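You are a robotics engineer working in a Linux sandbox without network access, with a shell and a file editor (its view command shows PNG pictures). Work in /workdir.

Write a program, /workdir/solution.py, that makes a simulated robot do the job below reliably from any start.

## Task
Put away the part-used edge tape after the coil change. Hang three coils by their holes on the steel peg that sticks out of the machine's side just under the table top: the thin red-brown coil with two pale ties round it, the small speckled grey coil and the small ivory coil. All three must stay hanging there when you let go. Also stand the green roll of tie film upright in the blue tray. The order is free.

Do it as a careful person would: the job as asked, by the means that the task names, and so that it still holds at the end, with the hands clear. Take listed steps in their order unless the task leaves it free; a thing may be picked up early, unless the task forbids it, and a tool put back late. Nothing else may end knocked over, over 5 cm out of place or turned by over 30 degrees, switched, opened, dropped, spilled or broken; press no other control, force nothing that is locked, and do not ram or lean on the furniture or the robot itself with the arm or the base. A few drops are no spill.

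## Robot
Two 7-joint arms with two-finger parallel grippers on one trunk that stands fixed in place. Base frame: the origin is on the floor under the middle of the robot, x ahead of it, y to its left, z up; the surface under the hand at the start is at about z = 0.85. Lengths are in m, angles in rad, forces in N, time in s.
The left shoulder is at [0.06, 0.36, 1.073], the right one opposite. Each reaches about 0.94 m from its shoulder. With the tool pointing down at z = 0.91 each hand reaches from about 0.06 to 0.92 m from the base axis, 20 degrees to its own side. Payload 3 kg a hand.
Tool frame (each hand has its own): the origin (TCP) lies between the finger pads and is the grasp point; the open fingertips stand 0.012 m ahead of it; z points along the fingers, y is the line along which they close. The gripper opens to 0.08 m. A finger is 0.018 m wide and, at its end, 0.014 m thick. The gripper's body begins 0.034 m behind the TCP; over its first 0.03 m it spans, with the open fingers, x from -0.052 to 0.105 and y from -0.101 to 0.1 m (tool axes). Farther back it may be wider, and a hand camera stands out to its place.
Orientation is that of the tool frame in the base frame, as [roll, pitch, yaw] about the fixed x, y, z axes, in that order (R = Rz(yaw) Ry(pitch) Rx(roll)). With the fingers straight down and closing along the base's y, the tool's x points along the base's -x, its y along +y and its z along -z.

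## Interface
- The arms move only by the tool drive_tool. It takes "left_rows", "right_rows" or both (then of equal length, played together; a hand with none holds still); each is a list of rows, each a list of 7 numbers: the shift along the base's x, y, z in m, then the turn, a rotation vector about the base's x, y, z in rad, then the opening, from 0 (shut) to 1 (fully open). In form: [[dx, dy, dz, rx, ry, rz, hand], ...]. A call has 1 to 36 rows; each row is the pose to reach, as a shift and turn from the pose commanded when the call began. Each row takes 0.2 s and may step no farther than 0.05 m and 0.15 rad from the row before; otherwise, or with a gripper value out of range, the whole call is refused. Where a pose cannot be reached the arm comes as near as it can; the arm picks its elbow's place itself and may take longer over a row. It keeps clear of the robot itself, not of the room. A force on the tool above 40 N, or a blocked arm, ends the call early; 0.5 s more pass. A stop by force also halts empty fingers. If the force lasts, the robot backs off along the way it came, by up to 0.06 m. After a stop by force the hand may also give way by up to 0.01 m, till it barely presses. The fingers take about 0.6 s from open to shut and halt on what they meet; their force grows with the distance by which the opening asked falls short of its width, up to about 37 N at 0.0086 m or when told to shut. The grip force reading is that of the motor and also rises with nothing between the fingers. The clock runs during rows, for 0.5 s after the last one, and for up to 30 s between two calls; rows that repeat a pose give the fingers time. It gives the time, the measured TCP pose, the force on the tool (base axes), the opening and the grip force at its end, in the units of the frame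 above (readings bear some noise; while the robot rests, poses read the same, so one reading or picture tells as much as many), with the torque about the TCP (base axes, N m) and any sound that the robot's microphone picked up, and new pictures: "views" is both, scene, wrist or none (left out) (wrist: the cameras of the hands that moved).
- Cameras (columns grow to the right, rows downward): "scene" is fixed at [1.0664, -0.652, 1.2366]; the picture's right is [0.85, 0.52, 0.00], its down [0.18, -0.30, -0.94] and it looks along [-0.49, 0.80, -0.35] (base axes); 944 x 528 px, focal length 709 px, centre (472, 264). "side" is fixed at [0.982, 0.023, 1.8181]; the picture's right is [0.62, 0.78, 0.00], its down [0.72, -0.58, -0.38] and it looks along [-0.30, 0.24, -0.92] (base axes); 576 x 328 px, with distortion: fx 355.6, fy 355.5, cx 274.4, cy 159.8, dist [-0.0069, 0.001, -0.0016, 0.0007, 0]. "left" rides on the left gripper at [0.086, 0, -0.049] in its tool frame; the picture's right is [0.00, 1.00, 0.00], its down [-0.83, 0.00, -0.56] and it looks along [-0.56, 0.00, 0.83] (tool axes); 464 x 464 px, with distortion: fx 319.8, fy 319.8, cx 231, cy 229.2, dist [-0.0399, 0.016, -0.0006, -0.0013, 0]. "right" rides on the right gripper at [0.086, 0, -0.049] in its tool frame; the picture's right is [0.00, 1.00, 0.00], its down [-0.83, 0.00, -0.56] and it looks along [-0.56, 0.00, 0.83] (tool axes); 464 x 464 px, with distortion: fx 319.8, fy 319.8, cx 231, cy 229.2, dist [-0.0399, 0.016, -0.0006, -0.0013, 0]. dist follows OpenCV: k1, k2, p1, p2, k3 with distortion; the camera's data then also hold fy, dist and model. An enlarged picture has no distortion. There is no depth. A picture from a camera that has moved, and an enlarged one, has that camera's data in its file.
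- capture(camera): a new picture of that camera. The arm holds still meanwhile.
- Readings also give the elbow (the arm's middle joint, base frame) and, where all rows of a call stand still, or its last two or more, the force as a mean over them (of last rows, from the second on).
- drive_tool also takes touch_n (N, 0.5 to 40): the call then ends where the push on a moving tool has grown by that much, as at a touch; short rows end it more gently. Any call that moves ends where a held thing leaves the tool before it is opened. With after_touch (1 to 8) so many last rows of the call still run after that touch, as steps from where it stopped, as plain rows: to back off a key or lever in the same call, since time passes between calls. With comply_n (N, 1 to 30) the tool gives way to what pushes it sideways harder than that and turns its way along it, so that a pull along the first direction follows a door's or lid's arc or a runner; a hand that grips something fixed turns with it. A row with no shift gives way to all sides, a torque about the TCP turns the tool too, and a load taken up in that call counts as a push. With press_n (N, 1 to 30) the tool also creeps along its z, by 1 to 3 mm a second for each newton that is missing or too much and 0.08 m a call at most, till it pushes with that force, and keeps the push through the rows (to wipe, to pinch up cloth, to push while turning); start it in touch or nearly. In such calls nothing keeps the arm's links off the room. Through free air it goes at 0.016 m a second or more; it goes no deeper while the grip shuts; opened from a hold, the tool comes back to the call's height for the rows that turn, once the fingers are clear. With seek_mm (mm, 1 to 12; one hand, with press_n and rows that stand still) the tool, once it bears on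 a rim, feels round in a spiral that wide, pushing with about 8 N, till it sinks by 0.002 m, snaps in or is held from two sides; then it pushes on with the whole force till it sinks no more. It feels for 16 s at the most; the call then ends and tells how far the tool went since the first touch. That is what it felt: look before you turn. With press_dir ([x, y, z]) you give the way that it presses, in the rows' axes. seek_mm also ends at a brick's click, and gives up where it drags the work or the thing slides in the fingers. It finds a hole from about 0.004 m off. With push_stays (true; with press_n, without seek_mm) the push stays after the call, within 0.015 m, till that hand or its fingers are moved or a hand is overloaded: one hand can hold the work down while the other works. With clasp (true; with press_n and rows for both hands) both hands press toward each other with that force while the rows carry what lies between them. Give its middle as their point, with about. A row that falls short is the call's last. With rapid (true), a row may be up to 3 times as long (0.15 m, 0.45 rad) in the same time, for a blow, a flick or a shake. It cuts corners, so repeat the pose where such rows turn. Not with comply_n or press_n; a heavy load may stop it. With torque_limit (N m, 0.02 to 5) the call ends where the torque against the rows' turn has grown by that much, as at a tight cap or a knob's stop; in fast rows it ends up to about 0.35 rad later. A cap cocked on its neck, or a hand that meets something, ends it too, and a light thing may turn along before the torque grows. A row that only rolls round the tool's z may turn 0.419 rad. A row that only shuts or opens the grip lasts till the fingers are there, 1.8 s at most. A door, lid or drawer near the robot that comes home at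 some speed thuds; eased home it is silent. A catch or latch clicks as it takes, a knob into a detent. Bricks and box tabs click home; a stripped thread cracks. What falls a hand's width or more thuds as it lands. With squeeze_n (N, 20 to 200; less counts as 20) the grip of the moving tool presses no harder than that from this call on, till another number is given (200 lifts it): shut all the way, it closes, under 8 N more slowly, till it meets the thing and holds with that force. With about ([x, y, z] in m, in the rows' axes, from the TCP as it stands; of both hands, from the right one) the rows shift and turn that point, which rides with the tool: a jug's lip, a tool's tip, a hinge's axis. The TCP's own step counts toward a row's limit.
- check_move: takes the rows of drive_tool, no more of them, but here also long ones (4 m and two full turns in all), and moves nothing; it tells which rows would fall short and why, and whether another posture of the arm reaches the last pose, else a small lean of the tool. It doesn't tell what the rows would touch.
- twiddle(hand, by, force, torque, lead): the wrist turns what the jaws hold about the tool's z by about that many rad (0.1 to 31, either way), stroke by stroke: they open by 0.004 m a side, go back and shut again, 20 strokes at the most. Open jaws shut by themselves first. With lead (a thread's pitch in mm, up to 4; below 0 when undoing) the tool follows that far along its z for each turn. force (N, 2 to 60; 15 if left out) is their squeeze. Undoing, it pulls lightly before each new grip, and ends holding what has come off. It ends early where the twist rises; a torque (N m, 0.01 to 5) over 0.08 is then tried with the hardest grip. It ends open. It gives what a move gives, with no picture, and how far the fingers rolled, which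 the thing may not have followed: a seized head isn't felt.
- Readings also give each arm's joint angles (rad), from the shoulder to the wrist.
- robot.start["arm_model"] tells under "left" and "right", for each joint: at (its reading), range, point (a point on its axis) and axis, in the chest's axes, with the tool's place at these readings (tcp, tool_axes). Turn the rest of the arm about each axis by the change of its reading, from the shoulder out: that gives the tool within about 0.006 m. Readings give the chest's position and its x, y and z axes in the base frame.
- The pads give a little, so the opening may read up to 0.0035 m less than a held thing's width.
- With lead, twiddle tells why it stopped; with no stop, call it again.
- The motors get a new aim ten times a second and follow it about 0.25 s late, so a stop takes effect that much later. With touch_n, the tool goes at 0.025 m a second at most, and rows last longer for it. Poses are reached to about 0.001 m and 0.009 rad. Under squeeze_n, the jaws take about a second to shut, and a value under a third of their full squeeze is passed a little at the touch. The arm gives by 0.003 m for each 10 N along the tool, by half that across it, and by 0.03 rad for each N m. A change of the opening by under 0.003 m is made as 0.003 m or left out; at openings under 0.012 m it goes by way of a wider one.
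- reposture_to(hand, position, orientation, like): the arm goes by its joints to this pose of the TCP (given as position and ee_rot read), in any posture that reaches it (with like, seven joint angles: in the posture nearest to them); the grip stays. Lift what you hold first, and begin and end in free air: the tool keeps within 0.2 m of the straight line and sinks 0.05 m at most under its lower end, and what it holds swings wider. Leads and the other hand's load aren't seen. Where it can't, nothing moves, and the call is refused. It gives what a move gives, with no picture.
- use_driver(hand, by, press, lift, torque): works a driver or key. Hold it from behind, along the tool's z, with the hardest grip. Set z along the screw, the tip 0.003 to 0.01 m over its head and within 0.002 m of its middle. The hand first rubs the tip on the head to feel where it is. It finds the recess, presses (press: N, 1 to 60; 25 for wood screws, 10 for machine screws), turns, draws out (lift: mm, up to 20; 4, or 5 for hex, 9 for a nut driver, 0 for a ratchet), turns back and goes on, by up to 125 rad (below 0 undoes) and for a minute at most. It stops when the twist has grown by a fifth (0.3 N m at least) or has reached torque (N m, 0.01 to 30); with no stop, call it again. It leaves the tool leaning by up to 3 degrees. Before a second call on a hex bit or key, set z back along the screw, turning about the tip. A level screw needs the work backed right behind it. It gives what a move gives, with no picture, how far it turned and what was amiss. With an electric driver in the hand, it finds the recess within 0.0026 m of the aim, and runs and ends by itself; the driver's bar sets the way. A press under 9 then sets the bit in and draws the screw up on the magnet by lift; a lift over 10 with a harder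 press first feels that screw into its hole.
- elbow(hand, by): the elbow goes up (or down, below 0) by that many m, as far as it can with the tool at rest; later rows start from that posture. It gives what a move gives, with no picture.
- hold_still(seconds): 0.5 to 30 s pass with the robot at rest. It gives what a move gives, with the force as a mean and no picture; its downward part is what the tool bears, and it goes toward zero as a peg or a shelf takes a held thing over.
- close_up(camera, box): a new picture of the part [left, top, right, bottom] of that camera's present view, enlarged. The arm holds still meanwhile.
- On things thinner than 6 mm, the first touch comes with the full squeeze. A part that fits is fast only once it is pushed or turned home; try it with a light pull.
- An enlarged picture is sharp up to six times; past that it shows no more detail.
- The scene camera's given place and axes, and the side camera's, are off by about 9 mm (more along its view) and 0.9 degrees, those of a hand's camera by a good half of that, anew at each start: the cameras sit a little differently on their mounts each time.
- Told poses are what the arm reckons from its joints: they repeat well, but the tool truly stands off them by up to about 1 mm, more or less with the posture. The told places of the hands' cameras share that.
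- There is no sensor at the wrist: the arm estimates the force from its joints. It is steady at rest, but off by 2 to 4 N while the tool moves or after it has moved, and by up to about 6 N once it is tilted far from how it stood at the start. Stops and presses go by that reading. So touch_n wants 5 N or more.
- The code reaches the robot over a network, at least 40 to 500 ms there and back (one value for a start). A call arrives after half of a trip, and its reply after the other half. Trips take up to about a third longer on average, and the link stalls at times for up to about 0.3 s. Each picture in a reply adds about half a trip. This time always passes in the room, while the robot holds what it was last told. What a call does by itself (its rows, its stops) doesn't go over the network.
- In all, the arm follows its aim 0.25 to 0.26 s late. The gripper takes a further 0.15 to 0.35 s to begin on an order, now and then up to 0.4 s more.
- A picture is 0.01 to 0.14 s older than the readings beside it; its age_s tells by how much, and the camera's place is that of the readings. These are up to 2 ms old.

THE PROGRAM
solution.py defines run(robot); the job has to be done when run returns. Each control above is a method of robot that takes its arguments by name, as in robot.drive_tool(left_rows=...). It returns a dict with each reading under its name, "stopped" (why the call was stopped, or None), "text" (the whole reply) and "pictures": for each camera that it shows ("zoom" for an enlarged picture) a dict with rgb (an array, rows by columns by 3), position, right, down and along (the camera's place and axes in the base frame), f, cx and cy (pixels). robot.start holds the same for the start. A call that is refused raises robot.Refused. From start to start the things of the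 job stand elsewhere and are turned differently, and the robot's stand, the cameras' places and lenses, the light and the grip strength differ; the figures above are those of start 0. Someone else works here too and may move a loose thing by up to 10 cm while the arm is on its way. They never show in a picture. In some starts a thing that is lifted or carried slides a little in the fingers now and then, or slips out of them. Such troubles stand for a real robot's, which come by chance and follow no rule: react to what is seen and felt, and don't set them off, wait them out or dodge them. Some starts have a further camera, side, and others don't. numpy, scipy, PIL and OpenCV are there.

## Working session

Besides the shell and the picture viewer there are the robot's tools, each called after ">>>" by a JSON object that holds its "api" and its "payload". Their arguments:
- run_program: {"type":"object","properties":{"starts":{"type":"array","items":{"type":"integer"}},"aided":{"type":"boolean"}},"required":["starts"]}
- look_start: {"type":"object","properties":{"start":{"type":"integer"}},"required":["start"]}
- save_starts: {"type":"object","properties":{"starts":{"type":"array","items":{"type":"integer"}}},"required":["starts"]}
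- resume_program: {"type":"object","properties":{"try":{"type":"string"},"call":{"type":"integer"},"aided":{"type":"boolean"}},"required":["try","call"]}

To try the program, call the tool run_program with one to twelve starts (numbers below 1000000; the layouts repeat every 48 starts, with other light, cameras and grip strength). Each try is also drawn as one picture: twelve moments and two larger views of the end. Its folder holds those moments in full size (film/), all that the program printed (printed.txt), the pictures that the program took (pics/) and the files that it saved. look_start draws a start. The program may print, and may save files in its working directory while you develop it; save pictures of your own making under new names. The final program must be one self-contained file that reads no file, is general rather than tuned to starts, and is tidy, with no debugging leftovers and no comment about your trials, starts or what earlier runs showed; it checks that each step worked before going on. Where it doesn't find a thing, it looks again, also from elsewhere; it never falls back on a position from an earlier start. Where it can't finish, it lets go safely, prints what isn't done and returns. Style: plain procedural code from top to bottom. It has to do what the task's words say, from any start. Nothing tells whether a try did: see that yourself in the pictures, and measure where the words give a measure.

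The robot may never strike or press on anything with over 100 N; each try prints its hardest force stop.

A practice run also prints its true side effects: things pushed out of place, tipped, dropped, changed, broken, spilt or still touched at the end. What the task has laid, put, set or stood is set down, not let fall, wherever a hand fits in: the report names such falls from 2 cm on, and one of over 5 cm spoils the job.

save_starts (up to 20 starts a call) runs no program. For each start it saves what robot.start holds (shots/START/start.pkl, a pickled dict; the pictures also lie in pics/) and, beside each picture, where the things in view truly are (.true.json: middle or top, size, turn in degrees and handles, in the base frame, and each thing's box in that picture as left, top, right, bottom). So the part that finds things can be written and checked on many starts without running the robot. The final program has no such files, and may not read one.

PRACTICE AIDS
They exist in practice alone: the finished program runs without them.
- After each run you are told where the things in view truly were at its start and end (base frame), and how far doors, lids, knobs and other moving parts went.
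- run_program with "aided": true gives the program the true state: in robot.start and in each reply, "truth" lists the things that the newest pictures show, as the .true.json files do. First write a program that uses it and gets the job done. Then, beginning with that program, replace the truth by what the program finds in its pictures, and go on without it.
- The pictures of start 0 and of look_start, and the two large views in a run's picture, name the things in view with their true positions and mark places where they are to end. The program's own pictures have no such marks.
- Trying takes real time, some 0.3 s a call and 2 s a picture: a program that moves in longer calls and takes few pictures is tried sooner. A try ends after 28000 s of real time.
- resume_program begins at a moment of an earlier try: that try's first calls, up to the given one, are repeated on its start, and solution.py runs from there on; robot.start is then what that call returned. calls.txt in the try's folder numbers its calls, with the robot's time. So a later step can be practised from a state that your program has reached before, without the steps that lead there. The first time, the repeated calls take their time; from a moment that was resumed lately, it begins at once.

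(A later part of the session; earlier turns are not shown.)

```bash
cd /workdir && cat dev/p_see.py
```

```text
# ---------------------------------------------------------------- pictures

def camera_axes(pic):
    return np.column_stack([pic["right"], pic["down"], pic["along"]])


def project(pic, points):
    """Pixels of points in the base frame; points behind the camera land far outside."""
    local = (points - pic["position"]) @ camera_axes(pic)
    x, y = np.moveaxis(np.clip(local[..., :2] / np.maximum(local[..., 2:], 1e-4), -2, 2), -1, 0)
    k1, k2, p1, p2, k3 = pic["dist"]
    r2 = x * x + y * y
    gain = 1 + r2 * (k1 + r2 * (k2 + r2 * k3))
    return np.stack([pic["cx"] + pic["f"] * (x * gain + 2 * p1 * x * y + p2 * (r2 + 2 * x * x)),
                     pic["cy"] + pic["fy"] * (y * gain + 2 * p2 * x * y + p1 * (r2 + 2 * y * y))], -1)


def cast(pic, pixels, z):
    """The points at height z that show at these pixels."""
    lens = np.array([[pic["f"], 0, pic["cx"]], [0, pic["fy"], pic["cy"]], [0, 0, 1]])
    flat = cv2.undistortPoints(np.array(pixels, float).reshape(-1, 1, 2), lens, np.array(pic["dist"]))[:, 0]
    rays = flat @ np.array([pic["right"], pic["down"]]) + pic["along"]
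    return pic["position"] + rays * ((z - pic["position"][2]) / np.minimum(rays[:, 2:], -1e-3))


def in_view(pic):
    """The point of the table in the middle of the picture."""
    return cast(pic, [[pic["cx"], pic["cy"]]], TABLE)[0]


def sample(image, pixels):
    """The image's values at these pixels (rows of points), 0 outside it."""
    return cv2.remap(image, pixels.astype(np.float32), None, cv2.INTER_LINEAR)


def blank_out(pic, image, corners):
    cv2.fillConvexPoly(image, cv2.convexHull(project(pic, corners).astype(np.int32)), 0)


def clear_of_fingers(pic, p, axes, gap):
    """1 where the picture shows the room, 0 on the hand's own fingers and along the border."""
    clear = np.zeros(pic["rgb"].shape[:2], np.float32)
    clear[3:-3, 3:-3] = 1
    for side in (-1, 1):
        corners = [(x, side * (gap / 2 + y), z) for x in (-0.013, 0.013)
                   for y, z in ((-0.003, 0.015), (0.018, 0.015), (0.032, -0.02), (0.032, -0.034), (-0.003, -0.034))]
        blank_out(pic, clear, p + corners @ axes.T)
    return clear


def log_colours(pic):
    return np.log(cv2.GaussianBlur(pic["rgb"], (0, 0), 0.8).astype(np.float32) + 10)


def gradients(image, blur):
    """How strongly the colour changes at each pixel, and across which doubled angle."""
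    image = cv2.GaussianBlur(image, (0, 0), blur)
    gx, gy = (cv2.Sobel(image, -1, dx, 1 - dx) / 8 for dx in (1, 0))
    xx, xy, yy = (gx * gx).mean(2), (gx * gy).mean(2), (gy * gy).mean(2)
    return np.sqrt(xx + yy), np.dstack([xx - yy, 2 * xy]) / (xx + yy + 1e-12)[..., None]


def edges(pic, spread):
    """Per pixel the direction across a sharp edge, as a doubled angle of length 0 (no edge) to 1,
    smeared over `spread` pixels."""
    blur = max(1.0, spread / 2)
    image = np.log(pic["rgb"].astype(np.float32) + 25)
    grey = image.mean(2, keepdims=True)
    image = grey + 3 * (image - grey)
    fine, direction = gradients(image, blur)
    sharp = np.maximum(fine - gradients(image, 3 * blur)[0], 0) * blur
    return cv2.GaussianBlur(direction * (pic["clear"] * sharp / (sharp + 0.008))[..., None], (0, 0), spread)


def edge_match(field, pixels, margin=0.0):
    """How well the edges follow closed outlines (rows of pixels), at each pixel or that far to its side."""
    step = np.roll(pixels, -1, 1) - np.roll(pixels, 1, 1)
    off = step[..., ::-1] * (-1, 1) / (np.linalg.norm(step, axis=2, keepdims=True) + 1e-9)
    doubled = np.stack([off[..., 0] ** 2 - off[..., 1] ** 2, 2 * off[..., 0] * off[..., 1]], 2)
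    return np.sum(sample(field, pixels + margin * off) * doubled, 2)


def climb(score, start, spread, rounds=8):
    """The best-scoring set of numbers near `start` and its score, by trying ever closer round the best so far."""
    scatter = np.random.default_rng(0).uniform(-1, 1, (rounds, 60 * len(start), len(start)))
    scatter[:, 0] = 0
    best = np.array(start, float)
    for i in range(rounds):
        tries = best + scatter[i] * spread * 0.6 ** i
        scores = score(tries)
        best = tries[np.argmax(scores)]
    return best, scores.max()


# ---------------------------------------------------------------- finding the coils

def ring_scorer(pic, near, frame=np.eye(3)):
    """A function that tells, from 0 to 1, how well rings about as far off as `near` match the picture's edges.
    It takes the ring's sizes and the middles of its upper face; the frame's z stands on that face."""
    spread = max(1.0, 0.002 * pic["f"] / ((near - pic["position"]) @ pic["along"]))
    field, spokes = edges(pic, spread), circle(32) @ frame.T

    def score(ring, tops):
        total, seen = 0, 0
        for (radius, side), depth in product(((ring["outer"], 1), (ring["inner"], -1)), (0, ring["height"])):
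            points = tops[:, None] + radius * spokes - depth * frame[:, 2]
            wall_shows = side * np.sum((pic["position"] - points) * spokes, 2) > 0
            pixels = project(pic, points)
            on, beside = edge_match(field, pixels), np.maximum(edge_match(field, pixels, 3 * side * spread), 0)
            weight = sample(pic["clear"], pixels) * (wall_shows if depth else 1 - 0.5 * wall_shows)
            total += np.sum(weight * (on - beside * (wall_shows == bool(depth))), 1)
            seen += np.sum(weight, 1)
        return total / (seen + 10)
    return score


def ring_colour(pic, colours, centre, radius):
    pixels = project(pic, centre + radius * circle(64))[None]
    shown = sample(pic["clear"], pixels)[0] > 0.99
    return np.median(sample(colours, pixels)[0][shown], 0) if shown.sum() > 3 else np.zeros(3)


def colour_credit(pic, colours, name, top):
    """What a ring's colours add to its score: only one coil is red, and only the grey one has a dark core."""
    ring = COILS[name]
    face = ring_colour(pic, colours, top, mid_radius(name))
    tint = face - ring_colour(pic, colours, at_height(top, TABLE), ring["inner"] - 0.02)
    if (tint[0] - tint[1] > 0.08) != (name == "red"):
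        return -1
    core = min(ring_colour(pic, colours, top, ring["inner"] + d).mean() for d in (-0.002, 0, 0.002))
    return np.clip(0.15 * (face.mean() - core - 0.35), -0.05, 0.05) if name == "grey" else 0


def mid_radius(name):
    return (COILS[name]["outer"] + COILS[name]["inner"]) / 2


def find_coils(pic, names, near, half):
    """The centres of those of these coils that lie on the table within `half` of `near`."""
    score, colours, rings = ring_scorer(pic, in_view(pic) + 0.025 * UP), log_colours(pic), []
    for name in names:
        ring = COILS[name]
        tops = grid(at_height(near, TABLE + ring["height"]), half, 0.006)
        scores = np.array([score(ring, row) for row in tops])
        peaks = scores == ndimage.maximum_filter(scores, 7)
        for start in tops[peaks][np.argsort(-scores[peaks])[:5]]:
            top, fit = climb(lambda tries: score(ring, tries), start, np.array([0.006, 0.006, 0]), 4)
            rings.append((fit + colour_credit(pic, colours, name, top), name, at_height(top, TABLE)))
    found = {}
    for fit, name, centre in sorted(rings, key=lambda ring: -ring[0]):
        if fit > 0.16 and name not in found and all(np.linalg.norm(centre - other) > 0.07 for other in found.values()):
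            found[name] = centre
            report('coil', name, centre, fit)  #DEV
    return found


def apparent_top(pic, name, centre):
    """Where a lying coil's upper face seems to be if its distance is judged by its size."""
    top = centre + COILS[name]["height"] * UP
    score, sight = ring_scorer(pic, top), tool_axes(pic["right"], top - pic["position"])
    shift, _ = climb(lambda shifts: score(COILS[name], top + shifts @ sight.T), np.zeros(3),
                     np.array([0.004, 0.004, 0.02]))
    return top + sight @ shift


def shows_hanging(pic, name, depth):
    """Whether this coil hangs on the peg, with its near face about that far behind the stud."""
    ring, frame = COILS[name], peg_axes() * (1, -1, -1)
    expected = on_peg(depth, -ring["inner"])
    score = ring_scorer(pic, expected, frame)
    starts = expected + np.arange(-0.018, 0.019, 0.006)[:, None] * frame[:, 2]
    fit = max(climb(lambda tops: score(ring, tops), start, 0.004, 4)[1] for start in starts)
    report('hanging', name, expected, fit)  #DEV
    return fit > 0.18


# ---------------------------------------------------------------- finding the peg

def table_edges(pic):
    """The two plainest straight edges between the pale table top and the dark room: a point and the way inward."""
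    points = grid(in_view(pic), 0.45, 0.003)
    pixels = project(pic, points)
    shown = ndimage.minimum_filter(sample(pic["clear"], pixels), 5) > 0.99
    slope = np.dstack(np.gradient(sample(log_colours(pic).mean(2), pixels))[::-1])[shown]
    points, lines = points[shown], []
    for inward in circle(360):
        steps = np.round(points @ inward / 0.003).astype(int)
        contrast = np.convolve(np.bincount(steps - steps.min(), slope @ inward[:2]), np.ones(3), "same")
        best = steps.min() + np.argmax(contrast)
        lines.append((contrast.max(), points[np.abs(steps - best) <= 1].mean(0), inward))
    contrasts = np.array([found[0] for found in lines])
    peaks = np.flatnonzero(contrasts == ndimage.maximum_filter1d(contrasts, 61, mode="wrap"))
    return [lines[i][1:] for i in peaks[np.argsort(-contrasts[peaks])[:2]]]


def find_rod(pic):
    """A bright rod that sticks out under an edge of the table: its free end and the way inward; else None."""
    brightness, rods = log_colours(pic).mean(2), []
    for point, inward in table_edges(pic):
        side = np.cross(UP, inward)
        points = (point - PEG_DEPTH * UP + np.arange(-0.5, 0.5, 0.002)[:, None, None] * side
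                  + np.arange(-0.22, 0.1, 0.004)[:, None] * inward)
        lanes = [project(pic, points + s * side) for s in (0, -0.014, 0.014)]
        on, left, right = (sample(brightness, lane) for lane in lanes)
        shown = np.min([sample(pic["clear"], lane) for lane in lanes], 0) > 0.99
        ridge = np.clip(shown * (on - np.maximum(left, right)), 0, 0.3) / 0.3
        windows = np.lib.stride_tricks.sliding_window_view(ridge, 30, axis=1)
        fits = windows[..., 6:].mean(2) - windows[..., :6].mean(2)
        row, column = np.unravel_index(np.argmax(fits), fits.shape)
        rods.append((fits[row, column], points[row, column + 6], inward))
    fit, end, inward = max(rods, key=lambda rod: rod[0])
    report('rod', 'peg', end, fit)  #DEV
    return (end, inward) if fit > 0.45 else None


def find_stud(pics, near):
    """The top of the stud at the peg's free end, from close pictures taken from several sides; else None."""
    fields = [edges(pic, 2.0) for pic in pics]

    def score(tops):
        rims = tops[:, None] + STUD_RADIUS * circle(20)
        return np.mean([edge_match(field, project(pic, rims)).mean(1) for pic, field in zip(pics, fields)], 0)
    layers = [grid(near + z * UP, 0.05, 0.0025).reshape(-1, 3) for z in np.arange(-0.03, 0.03, 0.003)]
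    tops = np.array([layer[np.argmax(score(layer))] for layer in layers])
    top, fit = climb(score, tops[np.argmax(score(tops))], 0.003)
    report('stud', 'peg', top, fit)  #DEV
    return top if fit > 0.25 else None


def peg_axes():
    """The tool's axes for hanging a coil: x up, y to the right and z along the rod, toward the machine."""
    inward = world["inward"]
    return tool_axes(np.cross(inward, UP), np.cos(PEG_RISE) * inward - np.sin(PEG_RISE) * UP)


def on_peg(depth, above=0.0, right=0.0):
    """A point so far behind the stud, above the rod's upper side and to its right."""
    return places["stud"] + peg_axes() @ (above - STUD_HEIGHT, right, depth)


def inside_edge(p):
    """How far points lie inside the edge of the table under which the peg is."""
    return (p - on_peg(PEG_LENGTH)) @ world["inward"]


# ---------------------------------------------------------------- finding the roll, the tray and what is round them

def tints(pic):
    """Per pixel, how much greener, bluer and warmer it is than the table top."""
    colours = log_colours(pic)
    brightness = colours.mean(2)
    pale = brightness >= np.percentile(brightness, 60)
    r, g, b = np.moveaxis(colours - np.median(colours[pale], 0), 2, 0)
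    return (g - np.maximum(r, b)) * pic["clear"], (b - r) * (b > g - 0.05) * pic["clear"], (r - b) * pic["clear"]


def blobs(mask):
    """The pixels of the three largest patches in a mask."""
    labels, _ = ndimage.label(ndimage.binary_opening(mask))
    sizes = np.bincount(labels.ravel())[1:]
    return [np.argwhere(labels == i + 1)[:, ::-1] for i in np.argsort(-sizes)[:3] if sizes[i] > 150]


def fit_outline(pic, blob, body, yaws=(0,)):
    """Place and yaw on the table at which a convex body covers a patch, and the mean gap between their outlines."""
    ways = circle(32)[:, :2].T
    extremes = blob[np.argmax(blob @ ways, 0)]
    extents = np.sum(extremes * ways.T, 1) + 0.5
    cut_off = sample(pic["clear"], (extremes + 3 * ways.T)[None])[0] < 0.99
    middle = cast(pic, [extremes.mean(0)], TABLE + body[:, 2].mean())[0]
    scale = pic["f"] / ((middle - pic["position"]) @ pic["along"])

    def score(tries):
        turned = np.einsum("nij,kj->nki", Rotation.from_euler("z", tries[:, 3:]).as_matrix(), body)
        gaps = (np.max(project(pic, turned + tries[:, None, :3]) @ ways, 1) - extents) / scale
        gaps = np.abs(np.where(cut_off, np.minimum(gaps, 0), gaps))
        return -np.minimum(gaps, 0.012).sum(1) / (np.sum(~cut_off) + 1)
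    spread = np.array([0.03, 0.03, 0, 0.5 * (len(yaws) > 1)])
    best, fit = max((climb(score, np.r_[middle[:2], TABLE, yaw], spread) for yaw in yaws), key=lambda found: found[1])
    return best[:3], best[3], -fit if cut_off.mean() < 0.45 else np.inf


def roll_points():
    """The outline of the standing roll, about its centre."""
    return np.vstack([(ROLL_RADIUS - bevel) * circle(16) + end * (ROLL_HEIGHT / 2 - 0.003 + bevel) * UP
                      for bevel in (0, 0.003) for end in (-1, 1)])


def tray_points():
    return np.array([np.r_[corner * (TRAY_HALF - 0.01) + 0.01 * way[:2], z]
                     for corner in product((-1, 1), (-1, 1)) for way in circle(8) for z in (0, TRAY_RIM)])


def in_tray(p):
    return "tray" in places and bool(np.all(np.abs((p - places["tray"]) @ world["tray axes"])[:2] < TRAY_HALF))


def toward_top(pic, green, centre, axis):
    """The roll's axis, pointing to its top: the end where more of the pale core shows. Where the picture
    doesn't tell, it points as it did before."""
    axis = axis if (pic["position"] - centre) @ axis > 0 else -axis
    end = centre + ROLL_HEIGHT / 2 * axis
    sight = pic["position"] - end
    if unit(sight) @ axis > 0.6 and np.linalg.norm(sight) < 0.52:
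        face = sample(green, project(pic, end + grid(0, 0.02, 0.0002) @ tool_axes(pic["right"], axis).T))
        core = 0.0002 * ndimage.distance_transform_edt(face < np.percentile(face, 70) / 2).max()
        report('core', 'core', np.array([1000 * core]), 0)  #DEV
        for radius, sign in ((CORE_AT_TOP, 1), (CORE_AT_FOOT, -1)):
            if abs(core - radius) < 0.0007:
                return sign * axis
    return axis if axis @ world["roll axis"] >= 0 else -axis


def find_roll(pic):
    """The roll's centre and axis, standing or lying, on the table or in the tray; else None."""
    green, rolls = tints(pic)[0], []
    for blob, lying in product(blobs(green > 0.17)[:1], (False, True)):
        body, height, yaws = ((roll_points()[:, ::-1], ROLL_RADIUS, (0, 0.8, 1.6, 2.4)) if lying
                              else (roll_points(), ROLL_HEIGHT / 2, (0,)))
        foot, yaw, gap = fit_outline(pic, blob, body + height * UP, yaws)
        if in_tray(foot):
            height += TRAY_FLOOR
            foot, yaw, gap = fit_outline(pic, blob, body + height * UP, yaws)
        centre, axis = foot + height * UP, turn(UP, yaw)[:, 0] if lying else UP
        facing = unit(pic["position"] - centre) @ axis
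        core = project(pic, centre + np.sign(facing) * ROLL_HEIGHT / 2 * axis)
        core_missing = abs(facing) > 0.5 and sample(green, core[None, None])[0, 0] > 0.17
        rolls.append((gap + 0.002 * core_missing, centre, axis))
    gap, centre, axis = min(rolls, key=lambda roll: roll[0], default=(np.inf, None, None))
    if rolls: report('roll' if axis[2] else 'lying', 'roll', centre, 100 * gap)  #DEV
    return (centre, toward_top(pic, green, centre, axis)) if gap < 0.004 else None


def find_tray(pic):
    """The middle of the tray's foot and the tray's axes; else None."""
    for blob in blobs(tints(pic)[1] > 0.25):
        foot, yaw, gap = fit_outline(pic, blob, tray_points(), (0, 0.8, 1.6, 2.4))
        if gap < 0.004:
            report('tray', 'tray', foot, 100 * gap)  #DEV
            return foot, turn(UP, yaw)
    return None


def find_jar(pic):
    """The foot of the jar, by its blue lid; else None."""
    blue = tints(pic)[1]
    blank_out(pic, blue, places["tray"] + 1.05 * tray_points() @ world["tray axes"].T)
    lid = np.vstack([LID["outer"] * circle(16) + z * UP for z in (LID["height"] - 0.015, LID["height"])])
    fits = [fit_outline(pic, blob, lid) for blob in blobs(blue > 0.25)]
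    foot, _, gap = min(fits, key=lambda fit: fit[2], default=(None, 0, np.inf))
    if fits: report('jar', 'jar', foot, 100 * gap)  #DEV
    return foot if gap < 0.004 else None


def find_cup(pic, jar):
    """The foot of the steel cup beside the jar, by its rim; else None."""
    field = edges(pic, 1.5)

    def score(feet):
        rims = feet[:, None] + CUP["outer"] * circle(24) + CUP["height"] * UP
        return edge_match(field, project(pic, rims)).mean(1)
    feet = grid(jar, 0.15, 0.003).reshape(-1, 3)
    feet = feet[np.linalg.norm(feet - jar, axis=1) > JAR["outer"] + CUP["outer"]]
    foot, fit = climb(score, feet[np.argmax(score(feet))], np.array([0.003, 0.003, 0]), 4)
    report('cup', 'cup', foot, fit)  #DEV
    return foot if fit > 0.38 else None


def find_clutter(pic):
    """Points on the wooden and other warm-coloured things on the table, but for coils and what is in the tray."""
    pixels = 3 * np.argwhere(tints(pic)[2][::3, ::3] > 0.45)[:, ::-1]
    points = cast(pic, pixels, TABLE + CLUTTER_HEIGHT / 2) if len(pixels) else []
    coils = [(places[name], ring["outer"] + 0.025) for name, ring in COILS.items() if name in places]
    points = [p[:2] for p in points if not in_tray(p) and all(np.linalg.norm(p - c) > r for c, r in coils)]
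    return cKDTree(np.reshape(points, (-1, 2)))
```

```bash
cd /workdir && cat dev/p_look.py
```

```text
# ---------------------------------------------------------------- looking

def picture(robot, hand):
    pic = dict(robot.capture(camera=hand)["pictures"][hand])
    pic.update({key: np.array(pic[key], float) for key in ("position", "right", "down", "along")})
    pic["position"] += camera_axes(pic) @ arms[hand]["camera_shift"]
    pic["clear"] = clear_of_fingers(pic, *pose(hand), width(hand))
    keep(hand, pic)  #DEV
    return pic


def look(robot, hand, target, distance, heading=None, from_above=False):
    """A picture of a place: aslant, along the heading, or straight down; from nearer where the arm is too short."""
    make_way_for(robot, hand)
    arm, out = arms[hand], outward(hand, target)
    heading = out if heading is None else heading
    if from_above:
        axes = tool_axes(np.cross(heading, UP), -arm["view"][0] * heading - arm["view"][2] * UP)
    else:
        axes = tool_axes(np.cross(UP, heading), -UP)
    p = target - axes @ (arm["camera"] + distance * arm["view"])
    spots = (p - back * out for back in (0, 0.03, 0.06, -0.04, 0.1, -0.08, 0.15, 0.2, 0.3))
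    opening[hand] = 1.0
    travel(robot, hand, next((spot for spot in spots if posture(hand, spot, axes) is not None), p), axes)
    if width(hand) < 0.075:
        set_fingers(robot, hand, 0.08)
    return picture(robot, hand)


def loose_coils():
    return [name for name in COILS if name not in world["done"]]


def observe(pic, near=None, half=0.0):
    """Note where the picture shows the tray, the roll and, within `half` of `near`, the coils; name what it shows."""
    seen = {} if near is None else find_coils(pic, loose_coils(), near, half)
    tray = find_tray(pic)
    if tray:
        seen["tray"], world["tray axes"] = tray
    places.update(seen)
    roll = find_roll(pic)
    if roll:
        seen["roll"], world["roll axis"] = roll
    places.update(seen)
    return set(seen)


def survey(robot, wanted):
    """Look over the table from one place after another till these things have been seen."""
    for name in wanted:
        places.pop(name, None)
    for hand, x, y in LOOKOUTS:
        pic = look(robot, hand, np.array([x, y, TABLE]), 0.6, np.array([1.0, 0, 0]))
        observe(pic, in_view(pic), 0.36)
        if all(name in places for name in wanted):
            return


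def calibrate(robot, hand):
    """Measure how far a hand's camera sits off its told place, by looking at one coil from two sides."""
    names = sorted((name for name in COILS if name in places), key=lambda n: np.linalg.norm(places[n] - shoulder(hand)))
    for name in names:
        rows, tops = [], []
        for swing in (-0.9, 0.9):
            pic = look(robot, hand, places[name], 0.33, turn(UP, swing) @ outward(hand, places[name]))
            if name in observe(pic, places[name], 0.12):
                rows.append(np.hstack([np.eye(3, 2), -camera_axes(pic)]))
                tops.append(apparent_top(pic, name, places[name]) - (TABLE + COILS[name]["height"]) * UP)
        if len(rows) == 2:
            shift = np.linalg.lstsq(np.vstack(rows), np.hstack(tops), rcond=None)[0][2:]
            report('shift', hand, shift, 0)  #DEV
            if np.linalg.norm(shift) < 0.025:
                arms[hand]["camera_shift"] += shift
                return


def locate_peg(robot):
    """Find the peg from afar, then measure its stud from close by."""
    for hand, x, y in LOOKOUTS + LOOKOUTS:
        if hand != "right":
            continue
        rise(robot, hand)
        pic = look(robot, hand, np.array([x, y, TABLE]), 0.6, np.array([1.0, 0, 0]))
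        rod = find_rod(pic)
        if rod is None:
            continue
        observe(pic, in_view(pic), 0.36)
        end, inward = rod
        near = end + STUD_HEIGHT * UP
        pics = [look(robot, hand, near + 0.02 * inward, 0.22, turn(UP, swing) @ inward) for swing in (-0.8, 0, 0.8)]
        stud = find_stud(pics, near)
        if stud is not None:
            places["stud"], world["inward"], world["clutter"] = stud, inward, find_clutter(pic)
            return rise(robot, hand)
    raise Setback("the peg wasn't found")


def locate_coil(robot, hand, name):
    """Look where the coil was last seen, then round there, then everywhere; True if it lies on the table."""
    if name in places:
        last = places[name]
        for distance, swing in ((0.33, 0), (0.48, 0.6), (0.48, -0.6)):
            pic = look(robot, hand, last, distance, turn(UP, swing) @ outward(hand, last))
            if name in observe(pic, last, distance / 2):
                return True
    survey(robot, [name])
    return name in places


def locate_roll(robot):
    """Find roll and tray from above, and what stands round them."""
    for swing in (0, 0.5, -0.5, 0):
        if "roll" not in places or "tray" not in places:
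            survey(robot, ["roll", "tray"])
        if "roll" not in places or "tray" not in places:
            break
        middle = at_height((places["roll"] + places["tray"]) / 2, TABLE)
        pic = look(robot, "left", middle, 0.48, turn(UP, swing) @ outward("left", middle), from_above=True)
        if {"roll", "tray"} <= observe(pic):
            world["clutter"], jar = find_clutter(pic), find_jar(pic)
            if jar is not None:
                places["jar"], cup = jar, find_cup(pic, jar)
                places.update({} if cup is None else {"cup": cup})
            return
        if swing < 0:
            del places["roll"]
    raise Setback("the roll or the tray wasn't found")
```

```bash
cd /workdir && cat dev/p_plan.py
```

```text
# ---------------------------------------------------------------- choosing grips and ways

def hand_points(gap):
    """Points on the hand's outline, in the tool frame; the first eight are the fingertips."""
    fingers = [(x, side * (gap / 2 + y), z) for y, z in ((0, 0.012), (0.014, 0.012), (0.02, -0.012), (0.026, -0.034))
               for x in (-0.009, 0.009) for side in (-1, 1)]
    body = [(side * x, y, z) for x, z in ((0.018, -0.034), (0.029, -0.04), (0.03, -0.07), (0.03, -0.1))
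            for y in np.linspace(-0.101, 0.101, 11) for side in (-1, 1)]
    camera = list(product((-0.052, 0.065, 0.105), (-0.022, 0.022), (-0.036, -0.08)))
    wrist = [way + z * UP for way in 0.055 * circle(8) for z in (-0.12, -0.165, -0.21)]
    return np.array(fingers + body + camera + wrist)


def room(points, apart_from):
    """How far points are from the nearest thing on the table, one thing left out."""
    height = points[..., 2] - TABLE
    gaps = np.full(height.shape, 1.0)
    for name, shape in OBSTACLES:
        if name in places and name != apart_from:
            out = np.linalg.norm(points[..., :2] - places[name][:2], axis=-1)
            beside = np.maximum(out - shape["outer"], shape.get("inner", -1) - out)
            gaps = np.minimum(gaps, np.maximum(beside, height - shape["height"]))
    if "tray" in places:
        local = (points - places["tray"]) @ world["tray axes"]
        beside = np.abs(np.max(np.abs(local[..., :2]) - TRAY_HALF + 0.002, axis=-1)) - 0.002
        gaps = np.minimum(gaps, np.maximum(beside, height - TRAY_RIM))
    low = height < CLUTTER_HEIGHT + 0.02
    if "clutter" in world and low.any():
        beside = world["clutter"].query(points[low][:, :2], distance_upper_bound=0.03)[0]
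        gaps[low] = np.minimum(gaps[low], np.maximum(beside, height[low] - CLUTTER_HEIGHT))
    return gaps


def stand_off(p, axes):
    """Where the hand waits before it goes in to a grip, and where it goes after letting go."""
    return p - 0.05 * axes[..., 2] + 0.02 * UP


def spare_reach(hand, p, axes):
    """How much farther the arm could stretch at these poses."""
    to_wrist = p - 0.2104 * axes[:, :, 2] - shoulder(hand)
    along = np.sum(to_wrist * axes[:, :, 2], 1)
    return 0.7187 - np.hypot(along, np.sqrt(np.sum(to_wrist ** 2, 1) - along ** 2) - 0.088)


def grip_costs(hand, name, p, axes, gap):
    """0 for grips with room round the hand, more for tight ones, infinite for those that can't be had."""
    costs = np.full(len(p), np.inf)
    points = p[:, None] + np.einsum("nij,kj->nki", axes, hand_points(gap))
    able = (points[:, :8, 2].min(1) > TABLE + 0.0015) & (points[:, 8:, 2].min(1) > TABLE + 0.008)
    able &= np.minimum(spare_reach(hand, p, axes), spare_reach(hand, stand_off(p, axes), axes)) > 0.002
    if able.any():
        way_in = (stand_off(p, axes) - p)[able, None]
        gaps = np.min([room(points[able] + s * way_in, name).min(1) for s in (0, 0.33, 0.66, 1)], 0)
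        costs[able] = np.interp(gaps, (-0.01, 0.006, 0.02), (0.06, 0.014, 0), left=np.inf)
    for failed_p, failed_axes in world["failed grips"]:
        alike = (np.linalg.norm(p - failed_p, axis=1) < 0.03) & (np.einsum("nij,ij->n", axes, failed_axes) > 2.9)
        costs += 0.01 * alike
    return costs


def arm_is_clear(hand, q, name):
    """Whether forearm and wrist keep off everything; the forearm bulges to one side at the wrist."""
    _, _, points, axes = forward(hand, q)
    spine = np.vstack([np.linspace(points[3], points[5], 12), np.linspace(points[5], points[6], 3)])
    rim = points[5] + (0.04 * circle(12) + 0.125 * UP) @ tool_axes(axes[4], -axes[5]).T
    bulge = np.linspace(rim, rim + 0.06 * axes[5] + 0.5 * (points[3] - points[5]), 5).reshape(-1, 3)
    return all(min(room(part, name).min(), part[:, 2].min() - TABLE) > needed
               for part, needed in ((spine, 0.067), (bulge, 0.012)))


def reaches(hand, q, path, name):
    """Whether the arm can go from this posture along a path."""
    for p, axes in path:
        q = inverse(hand, p, axes, q)
        if q is None or not arm_is_clear(hand, q, name):
            return False
    return True


def raised(grip, lift):
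    return grip[0] + lift * UP, grip[1]


def lowest_way(hand, name, body, grip, goal, lifts):
    """The corners of a way from a grip to over a goal for a thing, given by points on it: at the first of
    these heights as far as there is room, then at the next that will do. None if there is no such way."""
    p, axes = grip
    q = posture(hand, overhead(hand, stand_off(p, axes)), axes)
    if q is None or not reaches(hand, q, [(stand_off(p, axes), axes), grip], name):
        return None
    points = np.vstack([(body - p) @ axes, hand_points(0.06)])
    needed = min(0.011, room(p + points @ axes.T, name).min() - 0.001)
    across = [grip] + line(grip, goal, 0.015)
    way, step = [raised(grip, lifts[0])], 0
    for lift in lifts:
        swept = np.array([at + lift * UP + points @ turned.T for at, turned in across])
        tight = (room(swept, name).min(1) < needed) | (swept[..., 2].min(1) < TABLE + 0.008)
        if not tight[step:].any():
            way += [raised(across[step], lift)] * (lift > lifts[0]) + [raised(goal, lift)]
            path = [at for leg in zip([grip] + way, way + [goal]) for at in line(*leg, 0.05)]
            return way if reaches(hand, q, path, name) else None
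        if lift == lifts[0] and np.argmax(tight) > 4:
            step = np.argmax(tight) - 1
            way.append(raised(across[step], lift))
    return None


def coil_gap(name):
    return COILS[name]["wall"] + 0.034


def coil_grip(hand, name, centre, out, lean=0.0):
    """The pose for a grip on a lying coil's wall, with the coil's centre in the direction `out`."""
    height = max(COILS[name]["grasp"], 0.014 + (coil_gap(name) / 2 + 0.014) * np.sin(lean))
    return (at_height(centre - mid_radius(name) * out, TABLE + height),
            tool_axes(out if hand == "left" else -out, np.sin(lean) * out - np.cos(lean) * UP))


def plan_coil(hand, name, centre, out, leans):
    """A grip on the coil from which it can be carried to `centre`: grip, way and goal; else None."""
    ring, start = COILS[name], places[name]
    choices = list(product(np.arange(-8, 9) * 0.2, leans))
    grips = [coil_grip(hand, name, start, turn(UP, angle) @ outward(hand, start), lean) for angle, lean in choices]
    p, axes = map(np.array, zip(*grips))
    costs = grip_costs(hand, name, p, axes, coil_gap(name)) + np.abs(choices) @ (0.003, 0.04)
    costs[p[:, 2] > TABLE + ring["height"] + 0.005] = np.inf
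    for i in np.argsort(costs)[:np.isfinite(costs).sum()]:
        goal = coil_grip(hand, name, centre, out, choices[i][1])
        way = lowest_way(hand, name, start + ring["outer"] * circle(32), grips[i], goal, (0.045, 0.06, 0.1, 0.15))
        if way:
            return grips[i], way, goal
    return None


def free_spot(name, radius, wish):
    """The free place on the table behind the peg at which `wish` is least."""
    inward, side = world["inward"], np.cross(UP, world["inward"])
    spots = [at_height(on_peg(PEG_LENGTH), TABLE) + (radius + 0.015 + u) * inward + v * side
             for u in np.arange(0, 0.26, 0.02) for v in np.arange(-0.1, 0.19, 0.02)]
    disc = np.vstack([share * radius * circle(24) for share in (0.3, 0.65, 1)])
    return min(spots, key=lambda spot: wish(spot) - 20 * min(room(spot + disc, name).min(), 0.02))


def roll_holds(closed):
    """Ways to hold the standing roll, as poses about its centre before any turn round its axis, and their costs.
    The hand tilts back to reach far. It may lean aside to get past something tall, but the roll then comes to
    sit square in the closed fingers. The last hold is by the ends."""
    holds = []
    for tilt, lean, short, up in product(np.radians([-40, -30, 0, 15, 25, 30, 35, 45, 55, 65, 75, 90]), (0, 0.35),
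                                         (0, 0.005, 0.01, 0.015), (0, 0.014, 0.021, 0.027)):
        p, axes = np.array([-short, 0, up]), turn((0, 1, 0), -tilt) @ np.diag([1.0, -1, -1])
        cost = 0.004 * abs(tilt) + 0.06 * lean + 0.6 * short + 0.3 * abs(up - 0.021)
        leaning = (p - (0, 0.012 * lean, 0), turn((1, 0, 0), lean) @ axes)
        if np.min((roll_points() - leaning[0]) @ leaning[1][:, 2]) > -0.031 and (lean == 0 or 0 <= tilt < 0.8):
            holds.append((p, axes, cost) if closed else (*leaning, cost))
    return holds + [(np.array([-0.005, 0, 0]), tool_axes(UP, np.array([1.0, 0, 0])), 0.02)]


def frame_along(axis):
    return tool_axes(np.array([0.0, 1, 0]) if axis[2] else UP, axis)


def roll_grips(centre, axis, closed):
    """Poses and costs for each hold from either end (rows) at each turn round the roll's axis (columns)."""
    rows = []
    for end, (p, axes, cost) in product((1, -1), roll_holds(closed)):
        spins = frame_along(end * axis) @ Rotation.from_rotvec(np.outer(np.arange(48) * np.pi / 24, UP)).as_matrix()
        rows.append((centre + spins @ p, spins @ axes, [cost / 2]))
    p, axes, costs = map(np.array, zip(*rows))
    costs = costs + grip_costs("left", "roll", p.reshape(-1, 3), axes.reshape(-1, 3, 3), 0.08).reshape(p.shape[:2])
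    askew = np.abs(axes[..., 1] @ outward("left", centre)) + np.abs(axes[..., 2, 1])
    return p, axes, costs + 0.002 * askew


def plan_roll_to(place, place_axis, most, lifts):
    """The best grip, way and goal that bring the roll to this place at a cost of `most` or less; else None."""
    centre, axis = places["roll"], world["roll axis"]
    body = centre + roll_points() @ frame_along(axis).T
    p, axes, costs = roll_grips(centre, axis, closed=False)
    goal_p, goal_axes, goal_costs = roll_grips(place, place_axis, closed=True)
    swing = np.arccos(np.clip((np.einsum("hsij,htij->hst", axes, goal_axes) - 1) / 2, -1, 1))
    totals = costs[:, :, None] + goal_costs[:, None] + 0.002 * swing
    for _ in range(400):
        h, s, t = np.unravel_index(np.argmin(totals), totals.shape)
        if totals[h, s, t] > most:
            break
        grip, goal = (p[h, s], axes[h, s]), (goal_p[h, t], goal_axes[h, t])
        way = lowest_way("left", "roll", body, grip, goal, lifts)
        if way:
            H = (2 * roll_holds(False))[h]  #DEV
            report('plan', 'roll', np.r_[H[0], np.degrees(np.arccos(-H[1][2, 2])), way[-1][0][2] - goal[0][2], np.linalg.norm(way[max(0, len(way) - 3)][0] - way[0][0]), costs[h, s], goal_costs[h, t], _, in_tray(place), place_axis[2]], totals[h, s, t])  #DEV
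            return grip, way, goal
        totals[h, s] += 0.001
        totals[h, s, t] = np.inf
    return None


def plan_roll():
    """The roll's next move: best into the tray, else upright onto a free spot, else to lie there so that it
    can be stood up. Gives grip, way and goal, and the roll's centre and axis after it; else None."""
    spot = free_spot("roll", 0.11, lambda c: np.linalg.norm(c - places["tray"])
                     + 3 * abs(np.linalg.norm(level(c - shoulder("left"))) - 0.62))
    into_tray = (places["tray"] + (TRAY_FLOOR + ROLL_HEIGHT / 2) * UP, UP)
    to_spot = [(spot + ROLL_HEIGHT / 2 * UP, UP)]
    if world["roll axis"][2] <= 0:
        inward = -outward("left", spot)
        to_spot += [(spot + ROLL_RADIUS * UP, turn(UP, angle) @ inward) for angle in (0, 1.5, -1.5)]
    low, any_height = (0.015, 0.06), (0.015, 0.06, 0.1, 0.15)
    moves = [(into_tray, 0.02, low)] + [(end, 0.08, any_height) for end in [to_spot[0], into_tray, *to_spot[1:]]]
    for (place, axis), most, lifts in moves:
        there = np.linalg.norm(place - places["roll"]) < 0.04 and axis @ world["roll axis"] > 0.9
        plan = None if there and not in_tray(place) else plan_roll_to(place, axis, most, lifts)
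        if plan:
            return plan, place, axis
    return None
```

```bash
cd /workdir && cat dev/p_job.py; cat dev/p_trace.py; cat dev/build.sh dev/ed.py dev/off.py dev/drop.sh; cat /tmp/t3.py /tmp/t4.py
```

```text
# ---------------------------------------------------------------- taking, carrying and setting down

def approach(robot, hand, grip, gap):
    """Bring the open hand to wait before a grip, and take a picture there."""
    p, axes = grip
    make_way_for(robot, hand)
    travel(robot, hand, overhead(hand, stand_off(p, axes)), axes)
    opening[hand] = gap / 0.08
    if not move(robot, hand, stand_off(p, axes)):
        world["failed grips"].append(grip)
        raise Setback("the hand didn't get down to it")
    return picture(robot, hand)


def take(robot, hand, p, widths, squeeze):
    """Go in by feel and shut the fingers; the opening must come to lie between the two widths."""
    waiting, gap = aim[hand], 0.08 * opening[hand]
    axes = waiting[1]
    if feel(robot, hand, p, axes) or np.linalg.norm(pose(hand)[0] - p) < 0.005:
        set_fingers(robot, hand, 0, squeeze_n=squeeze)
        if widths[0] < width(hand) < widths[1]:
            return held.update(hand=hand, width=width(hand), gap=gap, trail=[aim[hand]])
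    world["failed grips"].append((p, axes))
    set_fingers(robot, hand, gap)
    move(robot, hand, *waiting, step=0.02)
    raise Setback("the grip failed")


def holding():
    return bool(held) and width(held["hand"]) > held["width"] - 0.007


def carry(robot, path, **options):
    """Follow a path with a thing in the hand; True if nothing hindered it."""
    hand = held["hand"]
    free = follow(robot, hand, path, **options)
    reached = len(path) if free else np.argmin([np.linalg.norm(p - aim[hand][0]) for p, _ in path])
    held["trail"] += line(held["trail"][-1], path[0], 0.02) + path[1:reached]
    if not holding():
        raise Setback("it slipped out of the fingers")
    return free


def carry_to(robot, goal, step):
    if not carry(robot, line(aim[held["hand"]], goal, step)):
        raise Setback("the way was blocked")


def carry_by_feel(robot, goal, force):
    return carry(robot, line(aim[held["hand"]], goal, 0.007), touch_n=force)


def carry_across(robot, way):
    p, axes = aim[held["hand"]]
    carry_to(robot, (at_height(p, way[0][0][2]), axes), 0.02)
    for corner in way[1:]:
        carry_to(robot, corner, 0.03)


def let_go(robot):
    hand = held["hand"]
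    set_fingers(robot, hand, held["gap"])
    held.clear()
    move(robot, hand, stand_off(*aim[hand]), step=0.02)
    rise(robot, hand)


def set_down(robot, goal):
    """Lower the held thing till it bears, and let go if that is at the height where it should."""
    for force, slack in ((6, 0.004), (10, 0.016)):
        carry_by_feel(robot, raised(goal, -0.006), force)
        if pose(held["hand"])[0][2] < goal[0][2] + slack:
            return let_go(robot)
    raise Setback("something lies where it was to be set down")


def recover(robot):
    """After a setback: take what is still held back to where it was picked up, and get the hands clear."""
    if held:
        hand, start, way_back = held["hand"], held["trail"][0], held["trail"][::-1]
        loaded = holding()
        if loaded:
            way_back = list(takewhile(lambda at: np.linalg.norm(at[0] - start[0]) > 0.014, way_back))
        else:
            set_fingers(robot, hand, held["gap"])
            way_back = list(takewhile(lambda at: at[0][2] < TABLE or inside_edge(at[0]) < -0.15, way_back))
        if way_back:
            follow(robot, hand, line(aim[hand], way_back[0], 0.02) + way_back[1:])
        if loaded:
            feel(robot, hand, *raised(start, -0.004))
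            let_go(robot)
        held.clear()
    for hand in PARK:
        rise(robot, hand)


# ---------------------------------------------------------------- the coils

def take_coil(robot, hand, name, grip):
    """Take a coil by its wall, if a last close look shows it where it was."""
    ring, expected = COILS[name], places[name]
    seen = find_coils(approach(robot, hand, grip, coil_gap(name)), [name], expected, 0.03)
    if name not in seen or np.linalg.norm(seen[name] - expected) > 0.012:
        raise Setback("it is no longer where it was")
    take(robot, hand, grip[0] + seen[name] - expected, (ring["wall"] - 0.005, ring["wall"] + 0.006), 200)
    overhang = 0.05 - inside_edge(seen[name])
    if overhang > 0:
        carry(robot, line(aim[hand], (aim[hand][0] + overhang * world["inward"] + 0.002 * UP, grip[1]), 0.015))


def bring_nearer(robot, name):
    """With the left hand, lay a coil where the right hand reaches it."""
    spot = free_spot(name, COILS[name]["outer"], lambda c: max(np.linalg.norm(c - shoulder(hand)) for hand in PARK))
    plan = locate_coil(robot, "left", name) and plan_coil("left", name, spot, outward("left", spot), (0, 0.14, 0.28))
    if not plan:
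        return False
    grip, way, goal = plan
    take_coil(robot, "left", name, grip)
    carry_across(robot, way)
    set_down(robot, goal)
    places[name] = spot
    return True


def before_peg():
    """The right hand's pose over the floor before the peg, from which it swings down to it."""
    return at_height(on_peg(-0.11, right=0.05), TABLE + 0.15), tool_axes(-world["inward"], -UP)


def swing_path(goal, like=None):
    """The right hand's way between pointing down before the peg and pointing along it."""
    q = posture("right", *goal) if like is None else inverse("right", *goal, like)
    if q is None:
        raise Setback("the peg is out of reach")
    path = joint_line("right", joints("right"), q)
    return line(aim["right"], path[0], 0.03) + path[1:-1] + [goal]


def free_length():
    """How much of the peg, counted from the stud, the next coil may use."""
    return PEG_LENGTH - 0.006 - sum(COILS[name]["height"] + 0.007 for name in COILS if name in world["done"])


def thread(robot, name, grasp):
    """Pass the held coil over the stud, lower it onto the rod, slide it to its place and let go."""
    ring = COILS[name]

    def at(depth, above):
        return on_peg(depth - grasp, above - ring["inner"], mid_radius(name)), peg_axes()

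    def lower(depth):
        """The height at which the coil comes to bear on the peg; else None."""
        touched = not carry_by_feel(robot, at(depth, -0.022), 6)
        return (pose("right")[0] - at(depth, 0)[0]) @ peg_axes()[:, 0] if touched else None

    def push(depth, above):
        """How deep the coil gets at this height."""
        carry_by_feel(robot, at(depth, above), 7)
        return (pose("right")[0] - at(0, above)[0]) @ peg_axes()[:, 2]

    over_stud, past_stud = max(0.034, ring["inner"] - 0.05), ring["height"] + 0.018
    if not carry(robot, swing_path(at(-0.06, over_stud), HANGING_POSTURE)):
        raise Setback("the way to the peg was blocked")
    carry_to(robot, at(-0.015, over_stud), 0.02)
    depth = push(past_stud, over_stud)
    if depth < past_stud - 0.012:
        raise Setback("it caught on the peg")
    above = lower(depth)
    if above is None:
        carry_to(robot, at(depth, 0.028), 0.015)
        depth = push(depth + 0.02, 0.028)
        above = lower(depth)
    for _ in range(3):
        if above is None:
            raise Setback("it didn't come to bear on the peg")
        carry_to(robot, at(depth, above + 0.006), 0.01)
        depth, before = push(max(depth, free_length()), above + 0.006), above
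        above = lower(depth)
        report('thread', name, np.array([depth, free_length(), before, -1 if above is None else above]), 0)  #DEV
        if above is not None and above > before - 0.007:
            break
    else:
        raise Setback("it didn't settle on the peg")
    set_fingers(robot, "right", held["gap"])
    held.clear()
    move(robot, "right", *at(-0.06, above), step=0.02)
    return depth - ring["height"]


def hangs(robot, name, depth):
    """Look at the peg from the front: does the coil hang there? Then swing the hand up again."""
    opening["right"] = 1.0
    follow(robot, "right", swing_path((on_peg(-0.14, 0.012, 0.04), peg_axes()), HANGING_POSTURE))
    hanging = shows_hanging(picture(robot, "right"), name, depth)
    follow(robot, "right", swing_path(before_peg()))
    rise(robot, "right")
    return hanging


def hang_coil(robot, name):
    """One try at a coil; True once it hangs."""
    if "stud" not in places:
        locate_peg(robot)
    edge = at_height(on_peg(PEG_LENGTH, right=0.05), TABLE) + 0.09 * world["inward"]

    def plan(leans):
        return plan_coil("right", name, edge, world["inward"], leans)
    if name in places and not plan((0,)) and name not in world["brought"] and bring_nearer(robot, name):
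        world["brought"].add(name)
    if not locate_coil(robot, "right", name):
        make_way_for(robot, "right")
        travel(robot, "right", *before_peg())
        return hangs(robot, name, free_length() - COILS[name]["height"])
    chosen = plan((0,)) or plan((0.14, 0.28))
    if not chosen:
        world["brought"].discard(name)
        raise Setback("the right hand can't take it where it lies")
    grip, way, _ = chosen
    take_coil(robot, "right", name, grip)
    carry_across(robot, way)
    carry_to(robot, before_peg(), 0.04)
    if not hangs(robot, name, thread(robot, name, grip[0][2] - TABLE)):
        raise Setback("it isn't seen hanging")
    return True


# ---------------------------------------------------------------- the roll

def stand_roll(robot, name):
    """One move with the roll; True once it has been set down in the tray and is seen to stand there."""
    locate_roll(robot)
    expected, axis = places[name], world["roll axis"]
    if world["roll set down"] and axis[2] > 0 and in_tray(expected):
        return True
    plan = plan_roll()
    if plan is None:
        raise Setback("there is no way to take it where it is")
    (grip, way, goal), place, place_axis = plan
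    seen = find_roll(approach(robot, "left", grip, 0.08))
    if seen is not None:
        places[name], world["roll axis"] = seen
    if seen is None or np.linalg.norm(seen[0] - expected) > 0.012 or seen[1] @ axis < 0.97:
        raise Setback("it isn't where and as it was thought to be")
    world["roll set down"] = False
    take(robot, "left", grip[0] + seen[0] - expected, (2 * ROLL_RADIUS - 0.008, ROLL_HEIGHT + 0.003), 25)
    carry_across(robot, way)
    set_down(robot, goal)
    places[name], world["roll axis"], world["roll set down"] = place, place_axis, True
    return False


# ---------------------------------------------------------------- the job

def attempt(robot, step, *details):
    """Run a step; after a setback make things safe and give False."""
    try:
        return step(robot, *details)
    except (Setback, robot.Refused) as why:
        world["setbacks"].append("%s: %s" % (" ".join([step.__name__, *details]), why))
        print("setback in", world["setbacks"][-1])
        recover(robot)
        return False


def get_bearings(robot):
    survey(robot, [*COILS, "roll", "tray"])
    for hand in PARK:
        calibrate(robot, hand)
    return True


def put_away(robot, step, name):
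    """Try a thing till it is done, can't be found, or the same setback keeps coming."""
    world["setbacks"] = []
    for tries in range(12):
        if attempt(robot, step, name):
            world["done"].append(name)
            return places.pop(name, None)
        if tries > 0 and name not in places or any(world["setbacks"].count(why) > 4 for why in world["setbacks"]):
            return


def run(robot):
    note(robot.start)
    held.clear()
    places.clear()
    world.clear()
    world.update({"done": [], "brought": set(), "failed grips": [], "setbacks": [], "roll axis": UP,
                  "roll set down": False})
    for hand in PARK:
        arms[hand], aim[hand], opening[hand] = read_arm(robot.start, hand), pose(hand), 1.0
    begin(robot)  #DEV

    any(attempt(robot, get_bearings) for _ in range(3))
    attempt(robot, locate_peg)
    peg = places.get("stud", shoulder("right"))
    for name in sorted(COILS, key=lambda name: np.linalg.norm(places.get(name, 9 * UP) - peg)):
        put_away(robot, hang_coil, name)
    put_away(robot, stand_roll, "roll")
    for hand in PARK:
        attempt(robot, park, hand)

    for name in COILS:
        if name not in world["done"]:
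            print("not done: the %s coil doesn't hang on the peg" % name)
    if "roll" not in world["done"]:
        print("not done: the green roll doesn't stand in the tray")
    finish(robot)  #DEV


import pickle as _pickle, traceback as _tb
_log = open('trace.txt', 'w')
_print = print
_LOG = []
_TR = {}
_NAMES = {'red': 'red-brown tape coil', 'grey': 'small grey tape coil', 'ivory': 'small ivory tape coil', 'roll': 'green tie film roll', 'tray': 'offcut tray', 'peg': 'coil peg'}
def print(*a, **k):
    _print(*a, file=_log, flush=True)
    _print(*a)
def _f(a, n=3): return ' '.join('%.*f' % (n, x) for x in a)
def trace(hand, goal, reply):
    p, R = pose(hand)
    who = [f.name for f in _tb.extract_stack()[:-1] if f.name not in ('follow', 'move', 'carry', 'run', 'attempt', '<genexpr>')][-2:]
    _print('  %s t%.0f %s p %s e %.1f/%.3f q %s F %s w %.4f g%.0f %s' % (hand[0], readings['t'], '>'.join(who), _f(p), 1000 * np.linalg.norm(p - goal[0]),
          np.linalg.norm(rotvec(R @ goal[1].T)), _f(joints(hand), 2), _f(readings[hand + '_wrist_force'], 0), width(hand), readings[hand + '_grip_force'],
          (reply['stopped'] or '')[:110]), [l[:110] for l in reply['text'].split('\n') if 'sound' in l or 'reach' in l or 'heard' in l] or '', file=_log, flush=True)
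def keep(hand, pic):
    who = [f.name for f in _tb.extract_stack()[:-2] if f.name not in ('look', '<listcomp>')][-1]
    _LOG.append(dict(tag=who, hand=hand, pic={k: v for k, v in pic.items() if k != 'clear'}, pose=pose(hand), width=width(hand), known=dict(_TR), shift=arms[hand]['camera_shift'].copy()))
    _print('PIC', len(_LOG) - 1, who, hand, file=_log, flush=True)
def report(kind, name, value, fit):
    t = _TR.get(_NAMES.get(name))
    err = ''
    if t is not None and kind not in ('plan', 'thread'):
        d = value - np.array(t.get('centre', t.get('top')))
        if name == 'peg': d = np.array([[.7071, .7071, 0], [-.7071, .7071, 0], [0, 0, 1]]) @ d
        err = 'err ' + _f(1000 * d, 0)
    _print('SEE', kind, name, _f(value), '%.2f' % fit, err, file=_log, flush=True)
def begin(robot):
    capture = robot.capture
    def wrapped(camera):
        r = capture(camera=camera)
        for t in r.get('truth') or []: _TR[t['name']] = t
        return r
    robot.capture = wrapped
    for t in robot.start.get('truth') or []: _TR[t['name']] = t
def finish(robot):
    _pickle.dump((_LOG, dict(places), {k: v for k, v in world.items()}), open('log2.pkl', 'wb'))
    _print('t %.0f, %d pictures' % (readings['t'], len(_LOG)))
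#!/bin/bash
# build.sh dev | final
cd /workdir
cat dev/p_head.py > /tmp/all.py; sed -n '1,$p' dev/p_motion.py >> /tmp/all.py; cat dev/p_see.py dev/p_look.py dev/p_plan.py dev/p_job.py >> /tmp/all.py
if [ "$1" = final ]; then grep -v '#DEV' /tmp/all.py > solution.py; else cat /tmp/all.py dev/p_trace.py $2 > solution.py; fi
python3 -c "import ast;ast.parse(open('solution.py').read())" && wc -l solution.py
def sub(f,old,new):
    f='/workdir/dev/p_%s.py'%f; s=open(f).read(); assert s.count(old)==1,(f,old,s.count(old)); open(f,'w').write(s.replace(old,new))
def cut(f,a,b,new):
    f='/workdir/dev/p_%s.py'%f; s=open(f).read(); i=s.index(a); j=s.index(b,i) if b else len(s); open(f,'w').write(s[:i]+new+s[j:])
import sys,time,pickle,numpy as np
sys.path.insert(0,'/workdir/dev')
import kin
for part in 'p_head p_motion p_see p_look p_plan p_job'.split():
    exec(compile(open(f'/workdir/dev/{part}.py').read(),part,'exec'))
def report(*a): world['last']=a
def trace(*a): pass
def keep(*a): pass
st=kin.load(0); note(st)
for h in PARK: arms[h]=read_arm(st,h)
U=unit([1,1,0]); V=np.cross(UP,U)
_L,_pl,_w=pickle.load(open('/workdir/runs/012_start13/log2.pkl','rb'))
_P13=np.array(kin.truth(13)['coil peg']['top'])
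_CL=_w['clutter'].data-_P13[:2]
def setup(s):
    th=kin.truth(s); P=np.array(th['coil peg']['top'])
    places.clear(); world.clear()
    world.update({"done": [], "brought": set(), "failed grips": [], "roll set down": False})
    places['jar']=at_height(P+.693*U+.31*V,TABLE); places['cup']=at_height(P+.783*U+.27*V,TABLE)
    places['tray']=at_height(th['offcut tray']['top'],TABLE); world['tray axes']=turn(UP,np.radians(th['offcut tray']['yaw']))
    places['stud']=P-.061*U+.017*UP; world['inward']=U
    world['clutter']=cKDTree(_CL+P[:2])
    places['roll']=np.array(th['green tie film roll']['centre']); world['roll axis']=UP
    return P
#!/bin/bash
# drop.sh RUN "DROPS"
(echo "RUN='$1'; DROPS=$2"; cat /workdir/dev/extra_drop.py) > /tmp/extra.py; /workdir/dev/build.sh dev /tmp/extra.py
exec(open('/workdir/dev/off.py').read())
import glob
world['roll axis']=UP
for d in sorted(glob.glob('/workdir/runs/01[1-9]*')):
    L,pl,w=pickle.load(open(d+'/log2.pkl','rb')); places.clear(); places['tray']=pl['tray']; world['tray axes']=w['tray axes']
    out=[]
    for i,e in enumerate(L):
        if e['hand']=='left' and e['tag'] in('approach','locate_roll') and i<32:
            pic=e['pic']; pic['clear']=clear_of_fingers(pic,*e['pose'],e['width']); world['last']=[0]
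            r=find_roll(pic)
            if world['last'][0]=='core': out.append('%s%.1f'%(e['tag'][0],world['last'][2][0]))
    print(d[-11:],' '.join(out))
exec(open('/workdir/dev/off.py').read())
print('s  short side up tilt lift lowlen cost goalcost tries tray up')
for s in map(int,sys.argv[1:]):
    setup(s); t=time.time(); pl=plan_roll()
    print(s,None if pl is None else ' '.join('%.3g'%x for x in world['last'][2]),'%.1fs'%(time.time()-t),flush=True)
```

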